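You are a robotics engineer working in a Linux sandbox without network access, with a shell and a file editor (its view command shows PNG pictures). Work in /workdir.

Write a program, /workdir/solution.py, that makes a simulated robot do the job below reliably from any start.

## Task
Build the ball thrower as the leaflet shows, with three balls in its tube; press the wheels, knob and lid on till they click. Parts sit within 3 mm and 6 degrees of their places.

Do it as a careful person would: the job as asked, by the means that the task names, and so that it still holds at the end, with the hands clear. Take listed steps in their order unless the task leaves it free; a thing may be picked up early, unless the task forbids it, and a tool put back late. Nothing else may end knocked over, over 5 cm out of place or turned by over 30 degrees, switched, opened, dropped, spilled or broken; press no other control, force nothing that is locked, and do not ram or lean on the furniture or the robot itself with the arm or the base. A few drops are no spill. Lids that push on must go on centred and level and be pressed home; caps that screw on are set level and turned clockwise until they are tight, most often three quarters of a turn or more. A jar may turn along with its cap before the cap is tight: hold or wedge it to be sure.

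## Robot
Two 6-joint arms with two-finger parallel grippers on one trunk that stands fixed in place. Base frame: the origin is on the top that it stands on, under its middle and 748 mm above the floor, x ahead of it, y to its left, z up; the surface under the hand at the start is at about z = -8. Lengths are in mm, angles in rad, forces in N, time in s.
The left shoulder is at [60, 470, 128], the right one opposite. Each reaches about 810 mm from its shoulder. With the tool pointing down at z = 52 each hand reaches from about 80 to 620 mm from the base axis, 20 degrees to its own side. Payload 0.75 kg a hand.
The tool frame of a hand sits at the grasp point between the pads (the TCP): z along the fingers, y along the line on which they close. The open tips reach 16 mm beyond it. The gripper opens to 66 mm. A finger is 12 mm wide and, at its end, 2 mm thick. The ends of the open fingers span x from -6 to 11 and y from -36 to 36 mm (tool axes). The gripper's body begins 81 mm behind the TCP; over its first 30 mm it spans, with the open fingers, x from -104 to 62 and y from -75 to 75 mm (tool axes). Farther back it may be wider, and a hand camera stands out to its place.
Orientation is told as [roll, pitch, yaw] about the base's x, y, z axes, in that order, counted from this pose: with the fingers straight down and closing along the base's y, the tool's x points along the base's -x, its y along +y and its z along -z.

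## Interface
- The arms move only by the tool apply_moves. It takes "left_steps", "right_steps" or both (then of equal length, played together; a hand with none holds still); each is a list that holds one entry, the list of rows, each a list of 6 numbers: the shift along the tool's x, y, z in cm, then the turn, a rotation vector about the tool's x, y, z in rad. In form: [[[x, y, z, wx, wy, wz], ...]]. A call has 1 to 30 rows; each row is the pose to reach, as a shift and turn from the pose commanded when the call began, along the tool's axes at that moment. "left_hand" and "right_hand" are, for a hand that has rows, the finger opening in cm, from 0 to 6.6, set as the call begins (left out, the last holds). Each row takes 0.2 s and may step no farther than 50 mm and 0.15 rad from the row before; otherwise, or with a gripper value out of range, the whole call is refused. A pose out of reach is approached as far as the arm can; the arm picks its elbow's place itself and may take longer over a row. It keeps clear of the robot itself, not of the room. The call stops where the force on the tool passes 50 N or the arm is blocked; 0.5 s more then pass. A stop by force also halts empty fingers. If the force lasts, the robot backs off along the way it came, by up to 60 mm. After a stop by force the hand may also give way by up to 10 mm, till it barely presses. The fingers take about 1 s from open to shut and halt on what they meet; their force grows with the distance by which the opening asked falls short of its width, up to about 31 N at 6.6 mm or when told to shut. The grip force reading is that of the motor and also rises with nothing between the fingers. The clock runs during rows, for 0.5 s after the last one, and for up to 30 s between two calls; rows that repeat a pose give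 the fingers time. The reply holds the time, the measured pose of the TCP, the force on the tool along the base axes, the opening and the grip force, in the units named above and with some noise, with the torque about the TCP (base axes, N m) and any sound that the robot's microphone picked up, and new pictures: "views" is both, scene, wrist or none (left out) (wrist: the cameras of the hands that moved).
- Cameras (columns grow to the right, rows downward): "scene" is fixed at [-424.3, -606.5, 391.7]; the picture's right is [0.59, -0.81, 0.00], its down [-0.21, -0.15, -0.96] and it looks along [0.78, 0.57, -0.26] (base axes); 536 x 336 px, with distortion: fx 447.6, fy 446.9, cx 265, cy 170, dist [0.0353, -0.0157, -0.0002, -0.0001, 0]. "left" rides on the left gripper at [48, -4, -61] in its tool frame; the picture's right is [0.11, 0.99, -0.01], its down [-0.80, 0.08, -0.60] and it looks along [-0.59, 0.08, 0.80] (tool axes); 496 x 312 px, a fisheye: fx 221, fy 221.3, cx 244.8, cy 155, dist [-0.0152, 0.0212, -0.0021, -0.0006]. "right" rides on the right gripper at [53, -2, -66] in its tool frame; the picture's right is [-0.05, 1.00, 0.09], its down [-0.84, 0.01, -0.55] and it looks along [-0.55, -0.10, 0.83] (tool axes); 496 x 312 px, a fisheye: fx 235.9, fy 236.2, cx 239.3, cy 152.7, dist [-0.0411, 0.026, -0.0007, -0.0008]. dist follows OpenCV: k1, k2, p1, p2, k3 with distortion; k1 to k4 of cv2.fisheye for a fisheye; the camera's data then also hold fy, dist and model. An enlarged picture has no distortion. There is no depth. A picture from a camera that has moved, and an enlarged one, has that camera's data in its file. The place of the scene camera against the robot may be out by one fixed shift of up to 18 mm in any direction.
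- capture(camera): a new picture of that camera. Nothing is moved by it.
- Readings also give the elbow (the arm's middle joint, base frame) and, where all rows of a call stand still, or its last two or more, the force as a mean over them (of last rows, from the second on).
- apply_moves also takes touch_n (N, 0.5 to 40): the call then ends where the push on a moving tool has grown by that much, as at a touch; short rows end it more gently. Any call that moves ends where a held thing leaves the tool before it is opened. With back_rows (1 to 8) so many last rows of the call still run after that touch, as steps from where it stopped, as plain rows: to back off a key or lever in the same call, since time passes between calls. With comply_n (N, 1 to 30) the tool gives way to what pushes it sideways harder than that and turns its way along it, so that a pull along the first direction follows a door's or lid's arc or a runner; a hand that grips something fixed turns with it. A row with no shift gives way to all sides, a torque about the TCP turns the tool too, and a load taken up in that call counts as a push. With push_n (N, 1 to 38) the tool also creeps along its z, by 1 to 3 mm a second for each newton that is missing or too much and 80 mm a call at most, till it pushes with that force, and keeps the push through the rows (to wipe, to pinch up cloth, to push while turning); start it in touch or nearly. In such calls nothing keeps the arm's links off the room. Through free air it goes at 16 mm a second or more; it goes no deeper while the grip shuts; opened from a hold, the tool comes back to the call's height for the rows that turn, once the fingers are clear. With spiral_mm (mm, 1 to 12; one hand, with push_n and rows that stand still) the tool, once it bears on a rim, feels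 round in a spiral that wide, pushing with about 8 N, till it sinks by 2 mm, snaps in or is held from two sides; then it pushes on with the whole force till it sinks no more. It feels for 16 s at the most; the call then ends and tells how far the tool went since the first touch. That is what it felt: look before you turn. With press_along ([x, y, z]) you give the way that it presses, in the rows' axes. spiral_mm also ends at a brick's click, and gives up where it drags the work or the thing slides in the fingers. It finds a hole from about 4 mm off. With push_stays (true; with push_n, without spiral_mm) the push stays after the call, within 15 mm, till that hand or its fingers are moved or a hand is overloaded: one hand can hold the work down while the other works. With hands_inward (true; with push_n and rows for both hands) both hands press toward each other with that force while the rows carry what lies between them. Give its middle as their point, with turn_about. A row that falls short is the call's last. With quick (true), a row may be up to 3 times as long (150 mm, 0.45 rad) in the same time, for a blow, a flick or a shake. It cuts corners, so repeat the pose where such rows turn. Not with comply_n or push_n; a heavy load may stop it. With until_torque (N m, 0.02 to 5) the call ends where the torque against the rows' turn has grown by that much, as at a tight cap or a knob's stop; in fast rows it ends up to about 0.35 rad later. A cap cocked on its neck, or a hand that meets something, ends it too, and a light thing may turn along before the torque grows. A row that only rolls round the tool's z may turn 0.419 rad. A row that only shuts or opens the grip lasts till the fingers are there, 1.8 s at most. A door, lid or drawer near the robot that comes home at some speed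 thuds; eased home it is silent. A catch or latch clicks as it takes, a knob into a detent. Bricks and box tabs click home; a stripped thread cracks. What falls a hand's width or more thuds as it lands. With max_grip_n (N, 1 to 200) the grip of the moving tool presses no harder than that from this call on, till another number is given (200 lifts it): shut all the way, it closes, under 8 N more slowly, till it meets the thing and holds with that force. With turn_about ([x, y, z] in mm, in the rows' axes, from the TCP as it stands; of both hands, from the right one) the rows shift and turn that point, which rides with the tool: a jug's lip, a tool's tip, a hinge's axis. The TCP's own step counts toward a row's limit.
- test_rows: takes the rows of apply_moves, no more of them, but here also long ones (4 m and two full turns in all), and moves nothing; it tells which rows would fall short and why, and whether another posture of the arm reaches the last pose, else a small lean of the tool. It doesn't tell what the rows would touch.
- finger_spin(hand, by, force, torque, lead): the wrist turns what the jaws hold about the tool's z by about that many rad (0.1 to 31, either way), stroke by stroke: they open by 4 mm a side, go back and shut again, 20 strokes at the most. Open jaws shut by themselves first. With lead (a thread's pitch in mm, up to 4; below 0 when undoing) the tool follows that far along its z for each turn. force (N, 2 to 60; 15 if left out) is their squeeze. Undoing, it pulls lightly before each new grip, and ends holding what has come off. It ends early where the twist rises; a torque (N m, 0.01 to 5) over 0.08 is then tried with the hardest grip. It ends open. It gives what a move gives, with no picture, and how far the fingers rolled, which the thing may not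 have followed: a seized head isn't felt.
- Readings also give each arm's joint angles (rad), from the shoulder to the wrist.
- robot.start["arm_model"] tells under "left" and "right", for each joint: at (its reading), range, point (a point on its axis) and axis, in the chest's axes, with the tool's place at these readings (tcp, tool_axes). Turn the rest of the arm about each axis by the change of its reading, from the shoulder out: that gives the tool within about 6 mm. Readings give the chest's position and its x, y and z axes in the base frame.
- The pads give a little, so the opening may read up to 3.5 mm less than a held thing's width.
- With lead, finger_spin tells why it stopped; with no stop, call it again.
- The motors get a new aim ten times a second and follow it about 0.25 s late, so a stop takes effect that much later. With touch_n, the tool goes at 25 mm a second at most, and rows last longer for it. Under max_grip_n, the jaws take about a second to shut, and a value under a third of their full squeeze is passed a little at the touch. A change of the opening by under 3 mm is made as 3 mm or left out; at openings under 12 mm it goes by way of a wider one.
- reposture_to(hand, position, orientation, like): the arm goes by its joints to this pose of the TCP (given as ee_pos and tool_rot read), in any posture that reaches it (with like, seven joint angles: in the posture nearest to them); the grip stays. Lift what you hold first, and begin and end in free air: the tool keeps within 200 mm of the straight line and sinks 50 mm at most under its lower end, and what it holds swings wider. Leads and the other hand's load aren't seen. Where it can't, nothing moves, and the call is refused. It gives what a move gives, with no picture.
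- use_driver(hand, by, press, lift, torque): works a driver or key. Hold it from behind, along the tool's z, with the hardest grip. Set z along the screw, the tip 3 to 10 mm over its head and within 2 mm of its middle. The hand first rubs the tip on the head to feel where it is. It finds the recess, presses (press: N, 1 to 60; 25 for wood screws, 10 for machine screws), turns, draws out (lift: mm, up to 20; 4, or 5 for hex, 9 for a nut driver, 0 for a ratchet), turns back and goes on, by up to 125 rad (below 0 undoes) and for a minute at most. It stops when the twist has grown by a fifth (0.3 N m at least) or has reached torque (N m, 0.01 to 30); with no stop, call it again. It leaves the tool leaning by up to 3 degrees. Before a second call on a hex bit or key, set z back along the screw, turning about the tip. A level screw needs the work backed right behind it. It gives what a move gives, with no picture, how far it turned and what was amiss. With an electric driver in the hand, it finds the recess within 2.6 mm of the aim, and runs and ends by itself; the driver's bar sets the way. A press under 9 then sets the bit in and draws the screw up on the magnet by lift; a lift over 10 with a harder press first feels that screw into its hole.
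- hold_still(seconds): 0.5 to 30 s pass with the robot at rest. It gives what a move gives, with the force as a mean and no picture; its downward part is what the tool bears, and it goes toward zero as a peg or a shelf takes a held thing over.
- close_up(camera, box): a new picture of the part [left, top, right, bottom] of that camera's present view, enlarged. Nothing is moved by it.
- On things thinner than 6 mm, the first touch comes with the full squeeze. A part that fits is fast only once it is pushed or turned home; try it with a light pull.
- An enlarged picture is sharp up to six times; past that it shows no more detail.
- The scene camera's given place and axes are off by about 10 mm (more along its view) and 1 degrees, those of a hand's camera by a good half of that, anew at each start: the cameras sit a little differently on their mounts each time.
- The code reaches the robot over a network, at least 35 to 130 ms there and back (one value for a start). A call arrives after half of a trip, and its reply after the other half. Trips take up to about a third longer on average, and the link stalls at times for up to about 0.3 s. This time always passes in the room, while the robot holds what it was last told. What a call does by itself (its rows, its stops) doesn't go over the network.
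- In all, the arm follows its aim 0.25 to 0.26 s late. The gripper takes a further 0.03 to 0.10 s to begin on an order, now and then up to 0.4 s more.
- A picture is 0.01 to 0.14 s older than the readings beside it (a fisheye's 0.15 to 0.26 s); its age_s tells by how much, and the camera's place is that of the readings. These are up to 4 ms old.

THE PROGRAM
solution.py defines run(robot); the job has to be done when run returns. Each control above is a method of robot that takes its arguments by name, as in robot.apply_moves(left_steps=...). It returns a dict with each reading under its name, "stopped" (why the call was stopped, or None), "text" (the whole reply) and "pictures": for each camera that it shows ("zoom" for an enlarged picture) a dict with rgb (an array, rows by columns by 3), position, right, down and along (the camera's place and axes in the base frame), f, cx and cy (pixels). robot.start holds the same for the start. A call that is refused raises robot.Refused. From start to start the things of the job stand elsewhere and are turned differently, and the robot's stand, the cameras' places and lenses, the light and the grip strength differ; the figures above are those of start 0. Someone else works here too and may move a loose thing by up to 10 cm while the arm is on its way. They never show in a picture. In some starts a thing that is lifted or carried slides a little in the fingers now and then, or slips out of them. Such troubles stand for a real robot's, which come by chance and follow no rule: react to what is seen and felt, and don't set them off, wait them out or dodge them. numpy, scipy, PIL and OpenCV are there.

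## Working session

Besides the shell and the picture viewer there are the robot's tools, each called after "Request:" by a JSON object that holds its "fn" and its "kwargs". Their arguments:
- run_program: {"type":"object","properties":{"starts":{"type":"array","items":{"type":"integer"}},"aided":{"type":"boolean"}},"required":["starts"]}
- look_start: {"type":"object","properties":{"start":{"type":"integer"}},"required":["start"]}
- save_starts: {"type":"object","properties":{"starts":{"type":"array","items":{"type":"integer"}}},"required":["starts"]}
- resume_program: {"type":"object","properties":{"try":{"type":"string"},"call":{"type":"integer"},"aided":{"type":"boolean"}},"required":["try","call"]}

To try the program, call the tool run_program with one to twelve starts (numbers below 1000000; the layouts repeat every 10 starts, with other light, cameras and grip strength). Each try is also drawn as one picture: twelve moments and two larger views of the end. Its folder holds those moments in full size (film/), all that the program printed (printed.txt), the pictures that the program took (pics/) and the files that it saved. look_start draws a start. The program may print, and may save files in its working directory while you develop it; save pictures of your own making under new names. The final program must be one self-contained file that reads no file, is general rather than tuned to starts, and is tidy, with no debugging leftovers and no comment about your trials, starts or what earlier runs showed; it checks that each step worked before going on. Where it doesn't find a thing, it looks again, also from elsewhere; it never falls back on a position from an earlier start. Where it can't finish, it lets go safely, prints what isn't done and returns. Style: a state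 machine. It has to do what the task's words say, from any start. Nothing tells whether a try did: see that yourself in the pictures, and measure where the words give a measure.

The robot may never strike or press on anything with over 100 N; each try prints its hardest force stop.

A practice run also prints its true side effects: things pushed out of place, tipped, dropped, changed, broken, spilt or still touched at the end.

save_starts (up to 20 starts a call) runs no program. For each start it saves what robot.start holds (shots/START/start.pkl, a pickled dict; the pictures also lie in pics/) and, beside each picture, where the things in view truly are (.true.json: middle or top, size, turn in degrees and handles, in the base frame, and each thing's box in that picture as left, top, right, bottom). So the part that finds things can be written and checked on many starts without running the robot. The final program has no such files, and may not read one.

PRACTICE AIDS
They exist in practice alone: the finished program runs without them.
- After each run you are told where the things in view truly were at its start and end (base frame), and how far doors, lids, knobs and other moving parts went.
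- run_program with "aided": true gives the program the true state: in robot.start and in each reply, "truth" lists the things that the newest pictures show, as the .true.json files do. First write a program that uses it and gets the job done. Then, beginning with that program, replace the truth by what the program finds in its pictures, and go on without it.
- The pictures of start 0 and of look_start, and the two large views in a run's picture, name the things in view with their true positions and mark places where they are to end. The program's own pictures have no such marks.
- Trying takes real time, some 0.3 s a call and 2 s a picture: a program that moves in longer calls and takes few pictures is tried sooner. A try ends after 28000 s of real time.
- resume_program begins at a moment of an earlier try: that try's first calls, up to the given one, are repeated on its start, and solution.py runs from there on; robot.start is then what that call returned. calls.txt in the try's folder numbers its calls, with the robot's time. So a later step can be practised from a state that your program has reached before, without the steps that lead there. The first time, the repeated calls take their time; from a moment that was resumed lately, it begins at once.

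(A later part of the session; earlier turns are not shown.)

```bash
cd /workdir && cat src/i_job.py
```

```text
# ---------------------------------------------------------------- the job, as a state machine

VIEWPOINTS = [(300, 470, -1.57), (170, 370, -0.8), (420, 370, -1.9), (290, 300, -1.3), (130, 230, -0.35),
              (380, 210, -2.1), (170, 90, -0.5), (300, 130, -1.4), (250, 60, 0.1)]
CEILING = 340
PATIENCE = 6


class Job:
    """Each state is a method that gives the next state, or raises Trouble."""

    def __init__(self, robot):
        self.robot = robot
        self.arms = [Arm(robot, hand) for hand in ("left", "right")]
        self.bench = Bench([arm.chain for arm in self.arms])
        self.todo, self.calibrated, self.stale, self.rounds, self.setbacks = leaflet_steps(), False, True, 0, 0
        self.arm = self.thing = self.hold = self.held = self.origin = self.place = self.turned = self.clicks = None

    def run(self):
        state = self.survey
        while state:
            try:
                state = state()
            except (Trouble, self.robot.Refused, ValueError, cv2.error) as trouble:
                print("Trouble:", trouble)
                self.setbacks += 1
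                state = self.recover if self.setbacks <= PATIENCE else self.finish if self.setbacks <= PATIENCE + 3 else None
        print("Not done: " + ", ".join(step.kind.name for step in self.todo) if self.todo else "The ball thrower is built.")

    # ---- helpers

    @property
    def step(self):
        return self.todo[0]

    def travel(self, arm, goal):
        points, load = hand_points(arm.opening), self.thing if arm is self.arm and self.held is not None else None
        if load:
            points = np.r_[points, apply(self.held, load.skin)]
        arm.move(*route(arm, goal, points, self.bench.obstacles(load)))

    def park(self, arm):
        goal = tool_pose((300, arm.side * 470, 250), -arm.side * np.pi / 2)
        if norm(gap(goal, arm.tool) * (1, 1, 1, 100, 100, 100)) > 30:
            self.travel(arm, goal)

    def clear_of_things(self, goal, room):
        while clearance(apply(goal, hand_points(WIDE)), self.bench.obstacles()) < room and goal[2, 3] < CEILING:
            goal = raised(goal, 20)
        return goal

    def withdraw(self):
        self.arm.move(self.arm.chain.within_reach(self.clear_of_things(self.arm.tool, 10)))

    def viewpoints(self, arm):
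        """Poses to look over the table from, other ones in each round and always well above the things."""
        aside = 40 * min(self.rounds, 1) * np.array([np.cos(2.4 * self.rounds), np.sin(2.4 * self.rounds)])
        for x, y, yaw in VIEWPOINTS:
            goal = tool_pose((x + aside[0], arm.side * (y + aside[1]), 250 if y > 150 else 215), arm.side * (yaw + aside[0] / 100))
            goal = self.clear_of_things(goal, 35)
            if goal[2, 3] < CEILING:
                yield arm.chain.within_reach(goal)

    def look_over(self, height):
        """Pictures of the chosen thing from this far above its grip; the long guard is also seen from across."""
        arm, points, obstacles = self.arm, hand_points(WIDE), self.bench.obstacles()
        above = raised(self.thing.frame @ self.hold.frame, self.finger_depth() + height)
        arm.move(above)
        shots = [arm.look()]
        for angle in (1.57, -1.57, 1.1, -1.1) if self.thing.kind is GUARD else ():
            sweep = np.array([nudged(above, np.r_[UP * 25, UP * angle * share]) for share in np.linspace(0, 1, 6)])
            if arm.chain.leeway(sweep).min() > 0.1 and clearance(carried(sweep, points), obstacles).min() > 15:
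                arm.move(sweep[0], sweep[-1])
                shots.append(arm.look())
                arm.move(sweep[0])
                break
        return shots

    def holding(self):
        return 0.6 * self.hold.width < self.arm.opening < self.hold.width + 4

    def take_hold(self):
        self.held = inverse(self.arm.tool) @ self.thing.frame
        self.hold = Hold(inverse(self.held), self.thing.kind.size * self.thing.scale)

    def inspect_load(self, fresh=False):
        """Looks at how the thing sits in the fingers; once gripped, it can only slide down or swing about the pads."""
        arm, thing, others = self.arm, self.thing, self.bench.backdrop(self.thing)
        shot = arm.look()
        if not self.holding():
            raise Trouble(f"the {thing.kind.name} is not in the fingers")
        thing.frame = arm.tool @ self.held
        prior = stiffness((0.8, 0.5, 2), (0.005, 0.008, 0.001), arm.tool) if fresh else stiffness((0.15, 0.15, 3), 0.001)
        fit = Fit([shot], thing, prior, others, (12, 6, 3, 2), anchor=arm.tool @ inverse(self.hold.frame))
        if fit.share < 0.5 and thing.kind is not BALL:
            swung, score = find_swing(shot, thing, arm.tool, others), agreement([shot], thing, others)
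            if swung.share > fit.share + 0.2 and agreement([shot], Thing(thing.kind, swung.frame, thing.scale), others) > max(score, 0.45):
                thing.frame, fresh = swung.frame, True
        self.held = inverse(arm.tool) @ thing.frame
        if fresh:
            self.take_hold()
        return shot

    def sight_seat(self):
        """Where the held part has to go, as its own hand's camera sees it."""
        base, kind = self.bench.sight(self.inspect_load()), self.step.kind
        if not base:
            raise Trouble("the base is not where it was")
        if tilt_of(self.thing.frame) > 0.15:
            raise Trouble(f"the {kind.name} has swung in the fingers")
        seat = raised(base.frame @ pose(self.step.seat * base.scale) @ self.turned, self.step.fall * base.scale)
        return flat_pose(*seat[:3, 3], yaw_of(self.thing.frame if kind.round else seat))

    def work_down(self, goal, point):
        """Eases a part that has entered its socket down, with a little wiggling; tells whether it has reached its seat."""
        arm, play, seat = self.arm, 3.5 if self.step.clicks else 2.0, self.sight_seat()
        above = self.thing.frame[2, 3] - seat[2, 3]
        if above > play:
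            goal = raised(goal, arm.miss(goal, point)[2] - above)
            for attempt in range(10):
                wiggle = np.array([0.8 * np.cos(2.4 * attempt), 0.8 * np.sin(2.4 * attempt), 0, 0, 0, 0.006 * (-1) ** attempt])
                arm.sink(nudged(goal, min(attempt, 3) * wiggle), arm.miss(goal, point)[2] - (5 if arm.touches() else 9))
                if arm.miss(goal, point)[2] < play:
                    break
            seat = self.sight_seat()
        rim = apply(self.thing.frame, self.thing.skin[::2])
        return self.thing.frame[2, 3] - seat[2, 3] < play + 1.5 and np.ptp(rim[:, 2]) < 7

    def let_go(self):
        arm, thing = self.arm, self.thing
        arm.move(arm.tool)
        thing.frame, self.held = arm.tool @ self.held, None
        arm.grip(self.hold.opening)
        arm.move(raised(arm.tool, self.finger_depth() + 12), stride=8)

    def finger_depth(self):
        thing = self.thing
        return apply(thing.frame, thing.skin)[:, 2].max() - apply(thing.frame @ self.hold.frame, TIPS)[2]

    # ---- states

    def survey(self):
        bench, shots = self.bench, []
        for arm in self.arms:
            self.park(arm)
            arm.grip(WIDE)
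        for arm in self.arms:
            if not self.calibrated:
                arm.chain.find_camera(self.robot.capture(camera=arm.hand)["pictures"][arm.hand], arm.opening)
            for goal in self.viewpoints(arm):
                self.travel(arm, goal)
                shots.append(arm.look())
            self.park(arm)
        self.rounds += 1
        if not (bench.relocate(shots) if self.calibrated else bench.calibrate(shots)):
            raise Trouble("the base was not found")
        self.calibrated, self.stale = True, False
        bench.find_parts(shots, [HOLDER] + [step.kind for step in self.todo])
        return self.choose

    def choose(self):
        if not self.todo or self.setbacks >= PATIENCE:
            return self.finish
        if self.stale:
            return self.survey
        kind = self.step.kind
        if all(thing.kind is not kind for thing in self.bench.loose):
            raise Trouble(f"no {kind.name} was found")
        cost, (leg, *later) = self.bench.plan(self.arms, self.step)
        if cost > HOPELESS:
            raise Trouble(f"there is no way to bring the {kind.name} to its place")
        self.arm, self.hold, self.thing = self.arms[leg.choice[0]], leg.start.holds[leg.choice[1]], leg.start.thing
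        self.thing.frame, goal = leg.start.frame(leg.choice), leg.goal.frame(leg.choice)
        self.place, self.turned = goal if later else None, flat_pose(0, 0, 0, yaw_of(goal) - yaw_of(self.bench.base.frame))
        return self.approach

    def approach(self):
        arm, thing, kind = self.arm, self.thing, self.thing.kind
        others = self.bench.backdrop(thing)
        self.park(next(other for other in self.arms if other is not arm))
        arm.grip(self.hold.opening, 1)
        self.travel(arm, raised(thing.frame @ self.hold.frame, self.finger_depth() + 45))
        frames = [nudged(thing.frame, np.r_[0, 0, 0, UP * yaw]) for yaw in ((0,) if kind.round else (0, -0.12, 0.12))]
        score, seen = match([arm.look()], kind, frames, thing.scale, others, 24)
        for _ in range(3 if score > 0.6 * SURE[kind] else 0):
            thing.frame, before = seen.frame, seen.middle
            shots = self.look_over(14)
            fit = Fit(shots, seen, stiffness((8, 8, 1.5), (0.005, 0.005, 0.001 if kind.round else 0.1)), others, (14, 8, 4, 2))
            if agreement(shots[-1:], seen, others) < 0.7 * SURE[kind]:
                break
            if norm(seen.middle - before) < 3 and fit.share > 0.42:
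                thing.frame = seen.frame
                return self.grasp
        raise Trouble(f"the {kind.name} is not where it was")

    def grasp(self):
        arm, thing = self.arm, self.thing
        goal, depth = thing.frame @ self.hold.frame, self.finger_depth()
        self.origin = thing.frame
        arm.shunned.append(goal)
        arm.hover(goal, PINCH, depth + 4)
        if arm.lower(goal, PINCH, depth, 0) > 4:
            raise Trouble(f"the fingers did not get round the {thing.kind.name}")
        if thing.kind is BALL:
            arm.grip(self.hold.width - 5, 9, force=4)
        else:
            arm.grip(0, 7)
        askew = gap(inverse(goal) @ arm.tool, np.eye(4)) * (1, 0, 1, 0, 1, 0)
        self.hold = Hold(self.hold.frame @ pose(askew[:3], askew[3:]), thing.kind.size * thing.scale)
        self.held, self.clicks = inverse(self.hold.frame), arm.clicks
        if not self.holding():
            raise Trouble(f"the fingers missed the {thing.kind.name}")
        arm.shunned.pop()
        arm.move(raised(arm.tool, 30), stride=12)
        self.inspect_load(fresh=True)
        return self.seat if self.place is None else self.set_down

    def set_down(self):
        arm, goal, point = self.arm, self.place @ inverse(self.held), self.held[:3, 3]
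        self.travel(arm, raised(goal, 35))
        if arm.lower(goal, point, 30, 8, force=11) < 10:
            arm.lower(goal, point, 5, -8)
        self.let_go()
        self.thing.frame = self.place
        self.withdraw()
        return self.choose

    def seat(self):
        arm, step, bench = self.arm, self.step, self.bench
        entry = step.entry * bench.scale
        self.travel(arm, raised(bench.seat(step) @ self.turned, step.fall * bench.scale + entry + 30) @ inverse(self.held))
        seat, searches = self.sight_seat(), {}
        for _ in range(9):
            arm.move(raised(seat, entry + 12) @ inverse(self.held))
            seat = self.sight_seat()
            search = searches.setdefault(self.hold, SocketSearch(step.kind, arm.tool))
            for peck in range(4):
                x, y, yaw = search.best()
                goal, point = nudged(seat, np.array([x, y, 0, 0, 0, yaw])) @ inverse(self.held), self.held[:3, 3]
                if peck:
                    arm.sink(goal, entry + 12, entry + 8, entry + 4)
                else:
                    arm.hover(goal, point, entry + 4)
                entered = arm.lower(goal, point, entry, 0 if step.fall else -3) < entry - 3.5
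                if entered and (step.fall or self.work_down(goal, point)):
                    self.let_go()
                    return self.press if step.clicks else self.check
                miss = arm.miss(goal, point)
                search.rule_out(miss[[0, 1, 3]] + (x, y, yaw))
                arm.sink(goal, entry + 4, entry + 12)
                arm.trim(point, 0.5 * miss)
        arm.shunned.append(seat @ inverse(self.held))
        raise Trouble(f"the {step.kind.name} does not go in")

    def press(self):
        arm, kind = self.arm, self.step.kind
        if arm.clicks == self.clicks:
            arm.grip(0.45 * self.hold.width)
            goal = shifted(arm.tool, self.thing.world(UP * kind.size[2]) - apply(arm.tool, TIPS))
            arm.hover(goal, TIPS, 6)
            arm.lower(goal, TIPS, 2, -3)
            touch = arm.tool
            for force in range(10, 62, 5):
                arm.push(touch, TIPS, force)
                if arm.clicks > self.clicks or arm.load > 39:
                    break
            arm.push(touch, TIPS, 0)
            arm.move(raised(touch, 20))
        if arm.clicks == self.clicks:
            raise Trouble(f"the {kind.name} did not click")
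        return self.check

    def check(self):
        thing, step, bench = self.thing, self.step, self.bench
        for height in (25, 50):
            thing.frame = raised(bench.seat(step) @ self.turned, step.fall * bench.scale)
            if step.clicks or all(bench.sits(shot, step, thing) for shot in self.look_over(height)):
                bench.loose.remove(thing)
                bench.fitted.append(self.todo.pop(0))
                self.setbacks = 0
                self.withdraw()
                return self.choose
        raise Trouble(f"the {step.kind.name} does not sit in its place")

    def recover(self):
        arm, thing, self.stale = self.arm, self.thing, True
        if self.held is not None:
            arm.play([arm.aim] * 3)
            thing.frame = arm.tool @ self.held
            lifted = thing.frame[2, 3] > self.origin[2, 3] + 6
            if not lifted or arm.opening < 3:
                self.held = None
                arm.grip(self.hold.opening)
        if arm and arm.tool[2, 3] < 300:
            arm.move(arm.chain.within_reach(raised(arm.tool, 50)), stride=15)
        if self.held is None:
            return self.choose
        thing.frame = arm.tool @ self.held
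        self.take_hold()
        self.place = self.bench.resting_place(arm, thing, self.hold, self.origin)
        return self.set_down

    def finish(self):
        if self.held is not None:
            depth = (self.arm.tool @ self.held)[2, 3] - self.bench.table
            self.arm.lower(raised(self.arm.tool, -depth), PINCH, depth - 3, -6)
            self.let_go()
        for arm in self.arms:
            self.park(arm)


def run(robot):
    Job(robot).run()
```

```bash
cd /workdir && cat src/c_kit.py src/g_plan.py src/h_bench.py
```

```text
# ---------------------------------------------------------------- the kit, at the scale of a 40 mm ball

DECK = 30.0
LEAFLET_SLOPE = 0.566
PINCH = np.array([1.0, 0.0, 9.0])
TIPS = np.array([2.0, 0.0, 16.0])


def base_solids():
    signs = list(itertools.product((-1, 1), repeat=2))
    plate = Hull([(sx * (128.3 + r * np.cos(a)), sy * (93.2 + r * np.sin(a)), z) for sx, sy in signs
                  for a in (0, np.pi / 4, np.pi / 2) for z, r in ((2.4, 3), (5.5, 6.1), (26.9, 6.1), (DECK, 3))], "blue")
    outlet = Hull([(x, 20.9 * np.cos(a), 83.7 + 20.9 * np.sin(a)) for a in np.arange(20) * np.pi / 10
                   for x in (-58, -56.7)], "black")
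    solids = [plate, outlet, box(-88, 0, 62, 62, 25, 108, "blue", 3.1), collar(-88, 0, 25.6, 108, 125, 4.35),
              Lathe([(22.8, 108, "mirror"), (22.8, 108.3, "mirror"), (0, 108.3)], -88, 0),
              box(-75, 66, 60, 28, 29, 30.3, "brown"),
              Lathe([(6.8, DECK, "steel"), (6.8, 33.5, "steel"), (3, 33.5, "steel"), (3, 44.6, "steel"), (0, 44.6)], -20, -68)]
    solids += fence(10, 0, 121, 35.1, DECK, 38.1, 3.2) + fence(100.7, 0, 35.6, 41, DECK, 38.4, 3.2)
    solids += fence(-90, -70, 49, 28.9, DECK, 39.7, 3.2)
    for side in (-1, 1):
        solids += fence(40, side * 87, 31, 9, DECK, 40.4, 3.2) + [collar(40, side * 47, 17.8, DECK, 47.2, 3.65)]
    return solids


BASE_BULK = [box(0, 0, 269, 198.6, 2, DECK, "blue"), box(-88, 0, 62, 62, DECK, 108, "blue"),
             Lathe([(30, 108, "black"), (30, 125, "black"), (23, 125, "mirror"), (0, 125)], -88, 0)]


def finger_tips(opening):
    """The front part of both fingers in the tool's frame, as exactly as the camera sees it."""
    sections = ((16, (-3.2, 6.86), (0.5, 2.13)), (-30, (-18.68, 16.44), (4.47, 21.04)))
    return [Hull([(x, side * (opening / 2 + y), z) for z, xs, ys in sections for x in xs for y in ys], "finger")
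            for side in (-1, 1)]


def finger_covers(opening):
    """Both fingers whole, a little too large: what they hide is never matched."""
    sections = ((17, (-5, 8), (-0.5, 3.5)), (-30, (-21, 18), (3, 22)), (-50, (-28, 24), (4, 24)), (-75, (-25, 25), (5, 23)))
    return [Hull([(x, side * (opening / 2 + y), z) for z, xs, ys in sections for x in xs for y in ys], "finger")
            for side in (-1, 1)]


def hand_points(opening):
    """Points over the outside of the hand, in the tool's frame."""
    fingers = [(x, side * (opening / 2 + y), z) for side in (-1, 1)
               for z, xs, ys in ((16, (-4, 7), (0, 3)), (2, (-8, 10), (1, 8)), (-14, (-13, 0, 13), (15,)),
                                 (-30, (-19, 0, 17), (21,)), (-50, (-28, 0, 24), (5, 24)))
               for x in xs for y in ys]
    blocks = (((-22, 22), range(-75, 76, 25), (-72,)), ((42, 64), (-18, 18), (-60,)), ((-110, -85, -60), (-25, 0, 25), (-90,)),
              ((-110, -35, 62), (-35, 35), (-130,)), ((-35, 35), (-75, 75), (-105,)), ((-40, 40), (-40, 40), (-170, -220)))
    return np.array(fingers + [point for block in blocks for point in itertools.product(*block)], float)


def disc(radius, height, bevel, paint):
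    return Lathe([(radius, 0, paint), (radius, height - bevel, paint), (radius - bevel, height, paint), (0, height)])


class Kind:
    """A kind of part. Each grip is a point to pinch and the yaws of the hand that suit it."""

    def __init__(self, name, size, symmetry, solids, grips, marks, creases=False):
        self.name, self.size, self.solids, self.grips = name, np.array(size, float), solids, grips
        self.marks, self.creases, paint = marks, creases, marks[0][0]
        self.round = symmetry == ROUND
        self.turns = np.array([flat_pose(0, 0, 0, 2 * np.pi * n / symmetry) for n in range(symmetry)])
        self.bulk = [disc(size[0] / 2, size[2], 1, paint) if self.round else box(0, 0, *size[:2], 0, size[2], paint)]


ROUND = 24
ALONG, ACROSS = (0.0,), (np.pi / 2,)
CHUTE = Kind("chute", (120, 34, 38.5), 2,
             [Hull([(x, y, z) for x in (-60, 60) for y, z in ((0, 0), (side, 0), (side, 38.5), (0, 31.2))], "white")
              for side in (-17, 17)],
             [((x, 0, 22), ALONG) for x in (0, -20, 20)], [("white", 34, 34, 0)], creases=True)
MOTOR = Kind("motor", (35, 35, 60), ROUND,
             [Lathe([(17.3, 0, "steel"), (17.3, 20.3, "black"), (17.3, 34.8, "steel"), (17.3, 38.2, "steel"),
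                     (15.8, 39.7, "steel"), (7.9, 39.7, "brass"), (7.9, 42.8, "brass"), (3.9, 42.8, "steel"),
                     (3.9, 60, "steel"), (0, 60)])],
             [((0, 0, 31), ALONG)], [("black", 28, 24, 14), ("brass", 42, 14, 0)], creases=True)
WHEEL = Kind("wheel", (56, 56, 18), ROUND,
             [Lathe([(26.1, 0, "green"), (28, 1.9, "green"), (28, 16.1, "green"), (26.1, 18, "green"),
                     (17, 18.2, "white"), (5.4, 18.2, "black"), (0, 18.2)])],
             [((0, 0, 10.5), ALONG)], [("green", 14, 20, 23)])
RAMP = Kind("ramp", (32, 39.5, 54), 1,
            [Hull([(x, y, z) for y in (-19.7, 19.7) for x, z in ((-16, 0), (16, 0), (16, 54.2), (12.2, 54), (-16, 30.8))],
                  "orange")],
            [((2, 0, 25), (0, np.pi)), ((0, 0, 20), (np.pi / 2, -np.pi / 2))], [("orange", 25, 50, 0)], creases=True)
GUARD = Kind("guard", (30, 182, 87), 2,
             [box(0, 0, 30, 182, 80, 87, "red", 1.2)] + [box(0, y, 30, 8, 0, 81, "red", 1.2) for y in (-87, 87)],
             [((0, y, 78), ACROSS) for y in (0, -25, 25)], [("red", 84, 45, 0)])
KNOB = Kind("knob", (28, 28, 20), ROUND, [disc(14, 20, 1.8, "white")], [((0, 0, 11), ALONG)], [("white", 19, 28, 0)])
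BATTERY = Kind("battery", (48, 28, 52), 2,
               [box(0, 0, 48, 28, 0, 52, "black", 2),
                Hull([(sx * x, sy * y, z) for sx in (-1, 1) for sy in (-1, 1) for x, y in ((24.2, 12.2), (22.2, 14.2))
                      for z in (36.5, 43.5)], "yellow")],
               [((0, 0, 34), ALONG + ACROSS), ((-13, 0, 34), ALONG), ((13, 0, 34), ALONG)],
               [("black", 50, 40, 0), ("yellow", 40, 14, 20)])
TUBE = Kind("tube", (49, 49, 130), ROUND,
            [Lathe([(24.4, 21.5, "ring"), (24.4, 26, "glass"), (24.4, 104, "ring"), (24.4, 108.5)])],
            [((0, 0, 112), ALONG)], [("ring", 106, 5, 24.4), ("ring", 24, 5, 24.4)])
BALL = Kind("ball", (40, 40, 40), ROUND, [Sphere(20, "yellow")], [((0, 0, 20), ALONG)], [("yellow", 28, 40, 0)])
LID = Kind("lid", (57, 57, 18.3), ROUND, [disc(28.5, 18.3, 1.6, "blue")], [((0, 0, 10.5), ALONG)], [("blue", 14, 57, 0)])
HOLDER = Kind("holder", (210, 52, 14), 2, [box(0, 0, 198, 50, 0, 8, "wood")], [], [("wood", 8, 60, 0)])

STAND = Body([disc(54, 55, 1, "steel"),
              Hull([(x + lean, y, z) for lean, z in ((0, 0), (-70, 450)) for x in (-60, 28) for y in (-28, 28)], "steel")]
             + [solid for y in (-470, 470)
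                for solid in (box(10, y, 304, 204, -20, 2, "black"), box(15, y, 235, 146, 0, 68, "black"),
                              Lathe([(52, 0, "black"), (52, 150, "black"), (0, 150)], 60, y))], np.eye(4))


class Step:
    """One part to fit: its seat on the base, how far above it is let go, how far above that it first touches."""

    def __init__(self, kind, seat, entry, clicks=False, fall=0.0):
        self.kind, self.seat, self.entry, self.clicks, self.fall = kind, np.array(seat, float), entry, clicks, fall


def leaflet_steps():
    return ([Step(CHUTE, (10, 0, DECK), 8)]
            + [Step(MOTOR, (40, y, DECK), 17) for y in (47, -47)]
            + [Step(WHEEL, (40, y, 73.3), 16.5, clicks=True) for y in (47, -47)]
            + [Step(RAMP, (101.3, 0, DECK), 8.5), Step(GUARD, (40, 0, DECK), 10.5),
               Step(KNOB, (-20, -68, 33.5), 11, clicks=True), Step(BATTERY, (-90, -70, DECK), 10), Step(TUBE, (-88, 0, 108), 17)]
            + [Step(BALL, (-88, 0, z), 6, fall=233 - z) for z in (108, 148, 188)]
            + [Step(LID, (-88, 0, 223), 15, clicks=True)])


# ---------------------------------------------------------------- choosing grips and routes

LEANS = np.array([0, 0.12, 0.24, 0.36, 0.48, 0.62, -0.12, -0.24, -0.36, -0.48, -0.62])
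HOPELESS = 50.0


def carried(frames, points):
    return points @ np.swapaxes(frames[..., :3, :3], -1, -2) + frames[..., None, :3, 3]


def clearance(points, obstacles):
    return np.min([obstacle.distance(points).min(-1) for obstacle in obstacles], axis=0)


class Hold:
    """A way to hold a part: the tool's pose in the part's frame."""

    def __init__(self, frame, size):
        self.frame, self.width = frame, np.abs(frame[:3, 1]) @ size
        self.opening = min(self.width + 16, WIDE)
        self.cost = norm(apply(frame, PINCH)[:2]) / (8 + size.max() / 8) + self.width / 100


@functools.lru_cache(None)
def holds_for(kind, scale):
    return [Hold(tool_pose(np.multiply(point, scale), yaw, lean) @ pose(-PINCH), kind.size * scale)
            for point, yaws in kind.grips for yaw in yaws for lean in LEANS]


def reach_costs(arm, holds, frames, obstacles):
    """For each hold and each pose of a part, how awkward it is to reach and how near the hand comes to other things."""
    tools = frames[None] @ np.array([hold.frame for hold in holds])[:, None]
    leeway = np.minimum(arm.chain.leeway(tools), arm.chain.leeway(pose(UP * 40) @ tools))
    costs = np.where(leeway > 0.1, 5 * np.maximum(0.45 - leeway, 0) + 6 * (1 + tools[..., 2, 2]), np.inf)
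    for tool in arm.shunned:
        costs += 8 * np.exp(-(((tools - tool) * (2, 2, 2, 0.03)) ** 2).sum((-1, -2)))
    fit = np.isfinite(costs)
    if fit.any():
        hands = np.array([hand_points(hold.opening) for hold in holds])[fit.nonzero()[0]]
        room = clearance(carried(tools[fit], hands), obstacles)
        costs[fit] += np.interp(room, (-30, -2, 1, 4, 10, 25), (500, HOPELESS, 12, 3, 0.5, 0))
        costs[fit] += 0.05 * np.abs(arm.chain.angles(tools[fit])[:, 5])
    return costs


class Access:
    """The cost, for each arm, hold and like-looking turn, of having a thing in hand at one pose."""

    def __init__(self, arms, thing, frame, obstacles):
        self.arms, self.thing, self.frames = arms, thing, frame @ thing.kind.turns
        self.holds, self.confirmed = holds_for(thing.kind, thing.scale), set()
        self.costs = np.array([reach_costs(arm, self.holds, self.frames, obstacles) for arm in arms])

    def frame(self, choice):
        return self.frames[self.costs[choice].argmin()]

    def confirm(self, choice):
        """Asks the robot about the best pose for this arm and hold; tells whether its cost stands."""
        index, hold = (*choice, self.costs[choice].argmin()), self.holds[choice[1]]
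        extra = 0 if index in self.confirmed else self.arms[choice[0]].crowding(self.frame(choice) @ hold.frame, hold.opening)
        self.costs[index] += extra
        self.confirmed.add(index)
        return extra == 0


class Leg:
    """One arm taking a thing from one pose to another."""

    def __init__(self, start, goal):
        self.start, self.goal, self.choice = start, goal, None

    def cost(self):
        costs = self.start.costs.min(2) + self.goal.costs.min(2) + [hold.cost for hold in self.start.holds]
        self.choice = np.unravel_index(costs.argmin(), costs.shape)
        return costs.min()

    def confirm(self):
        return self.start.confirm(self.choice) and self.goal.confirm(self.choice)


def cheapest(plans):
    """The best of these lists of legs, and its cost."""
    while True:
        cost, legs = min(((sum(leg.cost() + 4 for leg in legs) - 4, legs) for legs in plans), key=lambda pair: pair[0])
        if cost > HOPELESS or all(leg.confirm() for leg in legs):
            return cost, legs


def free_places(thing, table, shoulders, obstacles):
    """Poses on the table with room for the thing, as near to all of these shoulders as may be."""
    spots = GRID + UP * (table + 5)
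    room = np.min([obstacle.distance(spots) for obstacle in obstacles], axis=0) - thing.kind.size[:2].min() / 2
    chart = 1000 + 5 * np.minimum(room, 40) - np.max([norm(spots - shoulder) for shoulder in shoulders], axis=0).clip(350)
    chart *= (room > 10) & (np.abs(GRID[..., 0] - 290) < 210) & (np.abs(GRID[..., 1]) < 300)
    for spot in peaks(chart, 60, 6):
        for yaw in np.arange(0, 2 * np.pi / len(thing.kind.turns), 0.524):
            frame = flat_pose(*spot[:2], table, yaw)
            if clearance(apply(frame, thing.skin), obstacles) > 10:
                yield frame


def route(arm, goal, points, obstacles):
    """Up, across and down, no higher than the things in the way demand."""
    start, routes, chain = arm.tool, [], arm.chain
    for height in max(start[2, 3], goal[2, 3]) + np.arange(0, 260, 20):
        corners = [chain.within_reach(raised(end, height - end[2, 3])) for end in (start, goal)]
        tools = np.array([chain.tool(read + chain.offsets) for read in chain.line(*corners, 15)])
        routes.append((clearance(carried(tools, points), obstacles).min(), corners))
        if routes[-1][0] > 25 or height > 380:
            break
    return max(routes, key=lambda pair: pair[0])[1] + [goal]


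class SocketSearch:
    """Where a socket may truly lie (x, y, yaw), given the places at which the part has come down on its rim."""

    def __init__(self, kind, tool):
        lever = 0.0 if kind.round else kind.size[:2].max() / 2
        spread = np.random.default_rng(0).standard_t(4, (700, 3)).clip(-5, 5) * (1.0, 0.7, 0.004)
        self.guesses = spread @ turn(UP * yaw_of(tool @ pose(vector=(0, np.pi, 0)))).T * (1, 1, not kind.round)
        self.metric, self.odds = np.array([1, 1, lever]), np.ones(len(spread))
        self.nearness = np.exp(-(norm((self.guesses[:, None] - self.guesses) * self.metric) / 1.1) ** 2)

    def best(self):
        return self.guesses[(self.nearness @ self.odds).argmax()]

    def rule_out(self, place):
        self.odds *= 1 - 0.85 * np.exp(-(norm((self.guesses - place) * self.metric) / 0.9) ** 4)


# ---------------------------------------------------------------- what is known of the bench

SURE = {WHEEL: 0.5, GUARD: 0.55, RAMP: 0.58, BALL: 0.45, HOLDER: 0.35, LID: 0.5,
        BATTERY: 0.4, CHUTE: 0.55, MOTOR: 0.48, TUBE: 0.18, KNOB: 0.55}


class Bench:
    """The base, the loose parts, the fitted parts and what else must not be hit."""

    def __init__(self, chains):
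        self.chains, self.base = chains, Body(base_solids(), np.eye(4))
        self.loose, self.fitted, self.fixtures = [], [], [STAND]

    @property
    def table(self):
        return self.base.frame[2, 3]

    @property
    def scale(self):
        return self.base.scale

    @property
    def block(self):
        return Body(BASE_BULK, self.base.frame, self.scale)

    def seat(self, step):
        return self.base.frame @ pose(step.seat * self.scale)

    def parts(self, *but):
        return ([Thing(step.kind, self.seat(step), self.scale) for step in self.fitted]
                + [thing for thing in self.loose if thing not in but])

    def obstacles(self, *but):
        return [self.block, *self.fixtures] + [thing.bulk for thing in self.parts(*but)]

    def backdrop(self, *but):
        return [self.base, STAND, *self.parts(*but)]

    def calibrate(self, shots):
        """Finds the base, and by it the scale of the kit, the table's height and the errors of both arms."""
        chart = hints(shots, [("blue", DECK, 220, 0)], 0, 1) * (np.abs(GRID[..., 1]) < 320)
        self.base.frame = pose(next(peaks(chart, 100, 1)))
        deck, mounts, sightings = self.base.world(around(120, 20, (DECK,))), [chain.mount for chain in self.chains], []
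        for shot in sorted(shots, key=lambda shot: -worth(shot, deck, ())):
            known = min(sum(sighting.chain is shot.chain for sighting in sightings), 3)
            turns = np.arange(48) * np.pi / 24 if not sightings else (0,) if known == 3 else (-0.1, 0, 0.1)
            seen, fit = sight_base(shot, self.base, (80, 40, 40, 12)[known], turns)
            if fit.share < 0.55 or fit.count < 60:
                continue
            if not sightings:
                self.base.frame = flat_pose(*seen.frame[:3, 3], yaw_of(seen.frame))
            sightings.append(Sighting(shot, seen, fit))
            for chain, mount in zip(self.chains, mounts):
                chain.offsets, chain.mount = np.zeros(6), mount
            calibrate(self.chains, sightings, self.base)
            for other in shots:
                other.place()
        return all(sum(sighting.chain is chain for sighting in sightings) >= 5 for chain in self.chains)

    def sight(self, shot):
        """The base as this shot shows it, or None; the bench follows where it has slid to."""
        seen = Body(self.base.solids, self.base.frame, self.scale)
        fit = Fit([shot], seen, stiffness((5, 5, 2), (0.008, 0.008, 0.03)), self.parts(), (10, 5, 3, 2))
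        if fit.share < 0.5 or fit.count < 40:
            return None
        self.base.frame = flat_pose(*seen.frame[:2, 3], self.table, yaw_of(seen.frame))
        return seen

    def sits(self, shot, step, thing):
        """Whether the shot shows the thing down in its seat."""
        base, others = self.sight(shot) or self.base, self.backdrop(thing)
        thing.frame = seat = base.frame @ pose(step.seat * self.scale)
        aside = 2 if step.fall or step.kind is GUARD else 0.3
        Fit([shot], thing, stiffness((aside, aside, 4), 0.004), others, (10, 5, 3, 2))
        near = norm(gap(thing.frame, seat)[:3]) < (9 if step.fall else 4)
        return near and agreement([shot], thing, others) > 0.6 * SURE[step.kind]

    def relocate(self, shots):
        """Finds the base again, also if it has been moved."""
        frame, deck = self.base.frame, self.base.world(around(120, 20, (DECK,)))
        for shot in sorted(shots, key=lambda shot: -worth(shot, deck, ()))[:4]:
            seen, _ = sight_base(shot, self.base, 120, np.arange(-6, 7) * 0.12)
            self.base.frame = flat_pose(*seen.frame[:2, 3], self.table, yaw_of(seen.frame))
            if self.sight(shot):
                return True
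            self.base.frame = frame
        return False

    def find_parts(self, shots, kinds):
        """Searches the whole table for these parts, and the places where they were last seen."""
        known, self.loose, self.fixtures = self.loose, [], [STAND]
        for kind, sure in SURE.items():
            if kind is BATTERY:
                self.fixtures.append(find_leaflet(shots, self.block, self.parts()))
            others, wanted = [self.block, *self.fixtures, *self.parts()], kinds.count(kind)
            found = list(candidates(shots, kind, self.table, self.scale, others, wanted + 3)) if wanted else []
            found += [match(best_views(shots, apply(thing.frame, thing.skin), others, 4), kind, [thing.frame], self.scale, others, 12)
                      for thing in known if thing.kind is kind]
            for score, thing in sorted(found, key=lambda pair: -pair[0]):
                if wanted and score > sure and (kind is HOLDER or all(other.bulk.distance(thing.middle) > 5 for other in self.loose)):
                    self.loose.append(thing)
                    wanted -= 1

    def resting_place(self, arm, thing, hold, origin):
        """Where to put a thing down again as it is now held: best where it came from."""
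        obstacles = self.obstacles(thing)
        places = np.vstack([[origin]] + [place @ thing.kind.turns for place in free_places(thing, self.table, [arm.chain.shoulder], obstacles)])
        costs = reach_costs(arm, [hold], places, obstacles)[0]
        return origin if thing.kind is BALL or costs[0] < min(costs.min() + 3, HOPELESS) else places[costs.argmin()]

    def plan(self, arms, step):
        """The legs that bring a part to its seat: at once, by way of the table, or after a neighbour has been set aside."""
        things, seat = [thing for thing in self.loose if thing.kind is step.kind], raised(self.seat(step), step.fall * self.scale)

        def direct(thing, *gone):
            return Leg(*(Access(arms, thing, frame, self.obstacles(thing, *gone)) for frame in (thing.frame, seat)))

        def stops(thing, shoulders, *barred):
            for place in free_places(thing, self.table, shoulders, [*self.obstacles(thing), *barred]):
                yield Access(arms, thing, place, self.obstacles(thing))

        plans = [[direct(thing)] for thing in things]
        if cheapest(plans)[0] > 7:
            plans += [[Leg(leg.start, stop), Leg(stop, leg.goal)] for leg, in plans
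                      for stop in stops(leg.start.thing, [chain.shoulder for chain in self.chains])]
        for thing, other in itertools.product(things, self.loose):
            movable = other.kind not in (HOLDER, BALL, thing.kind) and norm(other.middle - thing.middle) < 180
            if movable and cheapest(plans)[0] > 10:
                then, start = direct(thing, other), Access(arms, other, other.frame, self.obstacles(other))
                shoulder = min((chain.shoulder for chain in self.chains), key=lambda point: norm(point - other.middle))
                aside = cheapest([[Leg(start, stop)] for stop in stops(other, [shoulder], Body([disc(130, 200, 1, "table")], thing.frame))])[1]
                plans += [aside + [then]] + [aside + [Leg(then.start, legs[0].goal), legs[1]] for legs in plans
                                             if len(legs) == 2 and legs[0].start.thing is thing]
        return cheapest(plans)
```

```bash
cd /workdir && cat src/f_find.py src/e_arm.py
```

```text
# ---------------------------------------------------------------- finding things anywhere on the table

CELL = 4.0
GRID = np.stack(np.meshgrid(np.arange(-20, 680, CELL), np.arange(-620, 620, CELL), [0.0], indexing="ij"), -1)[:, :, 0]


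def around(reach, step, heights=(0.0,)):
    line = np.arange(-(reach // step), reach // step + 1) * step
    return np.array([(x, y, z) for x in line for y in line for z in heights if np.hypot(x, y) <= reach + step / 2])


def best(scored, count):
    return [item for _, item in sorted(scored, key=lambda pair: -pair[0])[:count]]


def contrast(views, body, others, shifts, width, density=5.0):
    """For each shift of the body, the share of its outline across which the pictures change colour as they should."""
    total, count = np.zeros(len(shifts)), 8
    for view in views:
        outline = Outline(view, body, others, density)
        if not len(outline.local):
            continue
        points = body.world(outline.local)
        pixels = view.project(points)
        pixels = pixels + np.tensordot(shifts, view.project(points + np.eye(3)[:, None]) - pixels, 1)
        aside = outline.across * max(1.3, width * view.focal[0] / norm(view.eye - body.frame[:3, 3]))
        step = sample(view.tones, pixels + aside) - sample(view.tones, pixels - aside)
        expected = TONES[outline.paint[0]] - TONES[outline.paint[1]]
        along = (step * unit(expected)).sum(-1)
        match = np.clip(along / (0.7 * norm(expected) + 1e-6), 0, 1) * (along / (norm(step) + 1e-6)) ** 2
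        total += np.where(outline.either, 0.6 * np.minimum(norm(step) / 0.2, 1), match).sum(1)
        count += len(points)
    return total / count


def depth_image(view, others):
    coarse = np.stack(np.meshgrid(*(np.arange(3, size, 6) for size in view.size)), -1)
    depth = cast([*others, *view.fingers], view.eye, view.rays(coarse.reshape(-1, 2)))[0].reshape(coarse.shape[:2])
    depth = cv2.erode((depth * view.shows(coarse, 0)).astype(np.float32), np.ones((3, 3)))
    return cv2.resize(depth, tuple(view.size), interpolation=cv2.INTER_NEAREST)


def hints(views, marks, table, scale, others=()):
    """Map over the table of how well the views agree on the marks: paint at a height, of a width, in a ring or patch."""
    chart, depths = 1.0, [depth_image(view, others) for view in views]
    for paint, height, width, radius in marks:
        total, weight, points = 0.0, 0.1, GRID + UP * (table + height * scale)
        for view, depth in zip(views, depths):
            window = np.ones((2 * int(0.6 * width * view.focal[0] / max(view.eye[2] - points[0, 0, 2], 90)) + 3,) * 2)
            likeness = cv2.morphologyEx(view.likeness(PAINT[paint]), cv2.MORPH_TOPHAT, window)
            pixels, away = view.project(points), norm(points - view.eye)
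            worth = view.shows(pixels) * (sample(depth, pixels) > away) * (300 / np.maximum(away, 200)) ** 3
            total, weight = total + worth * sample(likeness, pixels), weight + worth
        span = np.arange(-int((radius + 2 * width) / CELL), int((radius + 2 * width) / CELL) + 1) * CELL
        off = (np.hypot(span, span[:, None]) - radius * scale) / width
        core, rim = np.exp(-(off / 0.45) ** 2), np.exp(-off ** 2)
        chart = chart * np.maximum(cv2.filter2D(total / weight, -1, core / core.sum() - 0.8 * rim / rim.sum()), 0)
    return chart


def peaks(chart, apart, count):
    chart = chart.copy()
    for _ in range(count):
        spot = GRID[np.unravel_index(chart.argmax(), chart.shape)]
        chart[norm(GRID - spot) < apart] = -1
        yield spot


def sight_base(view, base, reach, turns, others=()):
    """Searches one view for the base near its supposed pose; gives the best body and its fit."""
    shifts, guesses = around(reach, 6, (-20, 0, 20) if reach > 20 else (0,)), []
    for angle in turns:
        rough = Body(BASE_BULK, base.frame @ flat_pose(0, 0, 0, angle), base.scale)
        scores = contrast([view], rough, others, shifts, 7, density=8)
        guesses.append((scores.max(), shifted(rough.frame, shifts[scores.argmax()])))
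    found = []
    for frame in best(guesses, 1 + len(turns) // 8):
        body = Body(base.solids, frame, base.scale)
        found.append((body, Fit([view], body, stiffness(30, 0.08), others, (12, 8, 5, 3, 2))))
    return max(found, key=lambda pair: pair[1].share * min(pair[1].count, 150))


def find_leaflet(views, base, others):
    """The leaning sheet behind the base, as the plane on which the views agree about its print."""
    prints = []
    for view in views:
        level = np.log(view.smooth[..., 0] + 14)
        detail = np.clip(cv2.GaussianBlur(level, (0, 0), 2) - cv2.GaussianBlur(level, (0, 0), 6), -0.15, 0.15)
        prints.append(detail * (depth_image(view, [base, *others]) > 1000))
    across, height = np.meshgrid(np.arange(-380, 381, 10.0), np.arange(30, 200, 14.0))
    sheet = np.stack([height * LEAFLET_SLOPE, across, height], -1)

    def sharpness(frame):
        pixels = [view.project(apply(frame, sheet)) for view in views]
        seen = np.array([sample(image, at) * view.shows(at) for view, image, at in zip(views, prints, pixels)])
        return (seen.sum(0) ** 2 - (seen ** 2).sum(0)).sum(0)

    frame = max((flat_pose(*base.frame[:3, 3] + (x, 0, 0), yaw) for x in range(90, 320, 12) for yaw in np.arange(-8, 9) * 0.06),
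                key=lambda frame: sharpness(frame).sum())
    middle = across[0, np.convolve(np.sqrt(np.maximum(sharpness(frame), 0)), np.ones(int(36 * base.scale)), "same").argmax()]
    ends = middle + np.array([-230, 230]) * base.scale
    section = ((-8, 0), (190, 0), (285 * LEAFLET_SLOPE - 8, 285), (190, 285))
    return Body([Hull([(x, y, z) for y in ends for x, z in section], "white")], frame)


class Thing(Body):
    """A part of the kit."""

    def __init__(self, kind, frame, scale):
        super().__init__(kind.solids, frame, scale, kind.creases)
        self.kind = kind

    @property
    def bulk(self):
        return Body(self.kind.bulk, self.frame, self.scale)

    @property
    def middle(self):
        return self.world(UP * self.kind.size[2] / 2)

    @property
    def skin(self):
        """Points over its bulk, in its own frame."""
        length, width, height = self.kind.size
        if self.kind.round:
            rim = [apply(frame, (length / 2, 0, 0))[:2] for frame in self.kind.turns[::3]]
        else:
            rim = itertools.product(*(np.linspace(-side / 2, side / 2, int(side / 25) + 2) for side in (length, width)))
        return np.array([(x, y, z) for x, y in rim for z in (0, height)]) * self.scale


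def visible(view, points, others):
    clear = cast([*others, *view.fingers], view.eye, unit(points - view.eye))[0] > norm(points - view.eye)
    return (clear & view.shows(view.project(points))).mean()


def worth(view, points, others):
    return visible(view, points, others) / norm(points.mean(0) - view.eye)


def best_views(views, points, others, count):
    """The views of one hand that show most of the points from nearest by."""
    ranked = sorted(views, key=lambda view: -worth(view, points, others))
    return [view for view in ranked if view.chain is ranked[0].chain][:count]


def drawing(bodies, eye, rays):
    """The tone that each ray should see, whether that can be relied on, and the body that it meets."""
    _, paint, normal, owner = cast(bodies, eye, rays)
    plain = (paint != PAINT["finger"]) & ((paint != PAINT["steel"]) | (normal[:, 2] < 0.5))
    upward = np.maximum(normal[:, 2:], 0)
    return tone(PALETTE[paint] * (0.68 + 0.32 * upward) + 12 * upward * (paint == PAINT["black"])[:, None]), plain, owner


def agreement(views, thing, others):
    """Correlation between what the thing would add to the views and what they show beyond the other things."""
    pairs = [np.zeros((0, 2, 3))]
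    for view in views:
        half = 0.65 * norm(thing.kind.size) * view.focal[0] / norm(view.eye - thing.middle)
        line = np.arange(-half, half, max(1, half / 45))
        pixels = np.stack(np.meshgrid(line, line), -1) + view.project(thing.middle)
        own = cast([thing], view.eye, view.rays(pixels.reshape(-1, 2)))[3].reshape(len(line), -1) == 0
        pixels = pixels[(cv2.dilate(own.astype(np.uint8), np.ones((7, 7))) > 0) & view.shows(pixels)]
        if len(pixels) < 20:
            continue
        drawn, plain, owner = drawing([thing, *others, *view.fingers], view.eye, view.rays(pixels))
        backdrop = drawing(others, view.eye, view.rays(pixels))[0]
        if (plain & (owner == 0)).any():
            both = np.stack([drawn - backdrop, sample(view.tones, pixels) - backdrop], 1)[plain]
            pairs.append(both - both.mean(0))
    drawn, seen = np.vstack(pairs).transpose(1, 0, 2)
    return (drawn * seen).sum() / np.sqrt(((drawn ** 2).sum() + 0.2) * ((seen ** 2).sum() + 0.1 * (drawn ** 2).sum() + 0.2))


def match(views, kind, frames, scale, others, reach):
    """The best fit of a kind of part near any of the poses, and how well it agrees with the views."""
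    step = 2 if kind.round else 4
    shifts, guesses = around(reach, step), []
    for frame in frames:
        scores = contrast(views, Thing(kind, frame, scale), others, shifts, 0.8 * step)
        guesses.append((scores.max(), shifted(frame, shifts[scores.argmax()])))
    things = [Thing(kind, frame, scale) for frame in best(guesses, 4)]
    for thing in things:
        Fit(views, thing, stiffness((20, 20, 1.5), (0.003, 0.003, 0.003 if kind.round else 0.3)), others, (5, 3, 2), 3)
    return max(((agreement(views, thing, others), thing) for thing in things), key=lambda pair: pair[0])


def find_swing(shot, thing, tool, others):
    """The best fit of a held thing that may have swung about the line between the pads."""
    shifts, guesses, pinch = np.outer(np.arange(-12, 7, 2), UP), [], apply(tool, PINCH)
    for angle in np.arange(-13, 14) * 0.06:
        frame = tool @ pose(PINCH, (0, angle, 0)) @ pose(-PINCH) @ inverse(tool) @ thing.frame
        scores = contrast([shot], Thing(thing.kind, frame, thing.scale), others, shifts, 2, density=8)
        guesses.append((scores.max(), shifted(frame, shifts[scores.argmax()])))
    fits = [Fit([shot], Thing(thing.kind, frame, thing.scale), stiffness((0.4, 0.3, 4), (0.002, 0.15, 0.002), tool, pinch - frame[:3, 3]),
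                others, (10, 6, 4, 2)) for frame in best(guesses, 3)]
    return max(fits, key=lambda fit: fit.share)


def candidates(views, kind, table, scale, others, count):
    chart = hints(views, kind.marks, table, scale, others)
    for other in others:
        chart[other.distance(GRID + UP * (table + 15)) < 5] = 0
    for spot in peaks(chart, max(36, kind.size[:2].mean() * 0.7), count):
        near = best_views(views, spot + around(kind.size[:2].max() / 2, 10, (table, table + kind.size[2])), others, 4)
        yaws = [0] if kind.round else np.arange(0, 2 * np.pi / len(kind.turns), 12 / kind.size[:2].max())
        frames = [flat_pose(*spot[:2], table + (10 * scale if kind is BALL else 0), yaw) for yaw in yaws]
        yield match(near, kind, frames, scale, others, 12 + np.ptp(kind.size[:2]) / 2)


# ---------------------------------------------------------------- moving a soft arm

SLACK = np.array([2.8, 10.5, 5.5, 1.0, 1.5, 2.0]) / 1000
SPRING = np.array([67.0, 330.0, 240.0, 65.0, 110.0, 10.0]) * 1000
SAG = np.array([0, -0.01, 0, 0, 0, 0])
WIDE = 66.0


class Trouble(Exception):
    """A step did not work."""


class Arm:
    """Drives one arm by true poses. A joint rests short of its aim by its slack, plus a bias that is learnt on the way."""

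    def __init__(self, robot, hand):
        self.robot, self.hand, self.chain = robot, hand, Chain(robot.start, hand)
        self.side, self.clicks, self.shunned, self.idle_load = np.sign(self.chain.shoulder[1]), 0, [], 1.5
        self.note(robot.start)
        self.restart()

    def note(self, reply):
        self.reply = reply
        self.read = self.chain.angles(read_pose(reply, self.hand))
        self.opening, self.load = reply[self.hand + "_grip_width"], reply[self.hand + "_force"][2]
        heard = "".join(line for line in reply.get("text", "").splitlines() if line.startswith("heard"))
        self.clicks += "snap" in heard or "click" in heard

    def restart(self):
        self.target, self.aim, self.bias, self.way = self.read, self.read, SAG.copy(), np.zeros(6)

    @property
    def angles(self):
        return self.read + self.chain.offsets

    @property
    def tool(self):
        return self.chain.tool(self.angles)

    def touches(self, force=3.5):
        return self.load > self.idle_load + force

    def rows(self, aims):
        steps = [inverse(self.chain.tool(self.aim)) @ self.chain.tool(aim) for aim in aims]
        return {self.hand + "_steps": [[np.r_[step[:3, 3] / 10, turn_vector(step[:3, :3])].tolist() for step in steps]]}

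    def play(self, aims, **options):
        path = [self.aim]
        for aim in aims:
            step = gap(self.chain.tool(aim), self.chain.tool(path[-1]))
            path += list(np.linspace(path[-1], aim, int(max(norm(step[:3]) / 42, norm(step[3:]) / 0.12)) + 2)[1:])
        for first in range(1, len(path), 20):
            batch = path[first:first + 20]
            self.note(self.robot.apply_moves(**self.rows(batch), **options))
            self.aim = batch[-1]
            if self.reply["stopped"] or "out of reach" in self.reply["text"] or np.abs(self.aim - self.read).max() > 0.2:
                self.restart()
                raise Trouble(f"the {self.hand} arm stopped: {self.reply['stopped'] or 'out of reach'}")

    def crowding(self, tool, opening):
        """The cost of a pose so near the arm's own foot that the robot may refuse it."""
        if STAND.distance(apply(tool, hand_points(opening))).min() > 55:
            return 0
        if abs(self.opening - opening) > 3:
            self.grip(opening)
        for margin, cost in ((14, 0), (9, 3), (4, 12)):
            nearer = shifted(tool, margin * unit((self.chain.shoulder - tool[:3, 3]) * (1, 1, 0)))
            aims = [self.chain.readings(raised(nearer, height)) + SAG for height in (110, -6)]
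            text = self.robot.test_rows(**self.rows(aims))["text"]
            if "body" not in text and "no clear posture" not in text:
                return cost
        return np.inf

    def glide(self, targets, **options):
        """Passes through these joint readings and rests at the last."""
        aims = []
        for target in targets:
            self.way = np.where(np.abs(target - self.target) > 0.0012, np.sign(target - self.target), self.way)
            self.target = target
            aims.append(target + self.bias + self.way * SLACK)
        self.play(aims + aims[-1:], **options)

    def move(self, *goals, stride=30.0, **options):
        """Goes through free air on straight lines."""
        starts, self.target = (self.tool,) + goals, self.read
        self.glide(np.vstack([self.chain.line(start, goal, stride) for start, goal in zip(starts, goals)]), **options)
        if self.load < 12:
            self.bias, self.idle_load = self.bias + self.target - self.read, max(self.load, 1.5)

    def grip(self, opening, rows=4, force=200):
        self.play([self.aim] * rows, max_grip_n=force, **{self.hand + "_hand": min(opening, WIDE) / 10})

    def look(self):
        self.play([self.aim])
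        return Shot(self.robot.capture(camera=self.hand)["pictures"][self.hand], self.chain, self.read, self.opening)

    def miss(self, goal, point):
        """How far a point that rides with the tool lies from its place at the goal: x, y, z and yaw."""
        return np.r_[apply(self.tool, point) - apply(goal, point), gap(self.tool, goal)[5]]

    def trim(self, point, miss):
        """Lets the wrist make up for this sideways miss of the point."""
        slopes = self.chain.jacobian(self.angles, apply(self.tool, point))[[0, 1, 5], 3:]
        self.bias[3:] -= np.clip(np.linalg.solve(slopes, miss[[0, 1, 3]]), -0.01, 0.01)

    def sink(self, goal, *heights):
        self.glide([self.chain.readings(raised(goal, height)) for height in heights])

    def hover(self, goal, point, height):
        """Comes down to this height over the goal, so that every joint has taken up its slack for the way on."""
        self.move(raised(goal, height + 8), stride=12)
        for attempt in range(7):
            self.sink(goal, height + 8, height + 8, height + 4, height)
            miss = self.miss(goal, point)
            if self.touches() or (norm(miss[:2]) < 0.8 + 0.1 * attempt and abs(miss[2]) < 2):
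                return
            self.bias = self.bias + 0.6 * (self.target - self.read)

    def lower(self, goal, point, entry, floor, force=3.5):
        """Feels its way down to the floor, most gently near the entry; gives the point's height over the goal."""
        height = entry + 3
        while True:
            height = max(height - (2.5 if height > entry - 4 else 5), min(floor, height - 2))
            self.sink(goal, height)
            above = self.miss(goal, point)[2]
            if above < floor + 2 or above - height > (2.5 if self.touches(force) else 24):
                return above

    def push(self, goal, point, force):
        """Aims at the goal as if a load of this force bore up on the point."""
        angles = self.chain.angles(goal)
        self.target = angles - self.chain.offsets
        aim = self.target + self.bias + self.way * SLACK - force * self.chain.jacobian(angles, apply(goal, point))[2] / SPRING
        self.play([(self.aim + aim) / 2, aim, aim])
```

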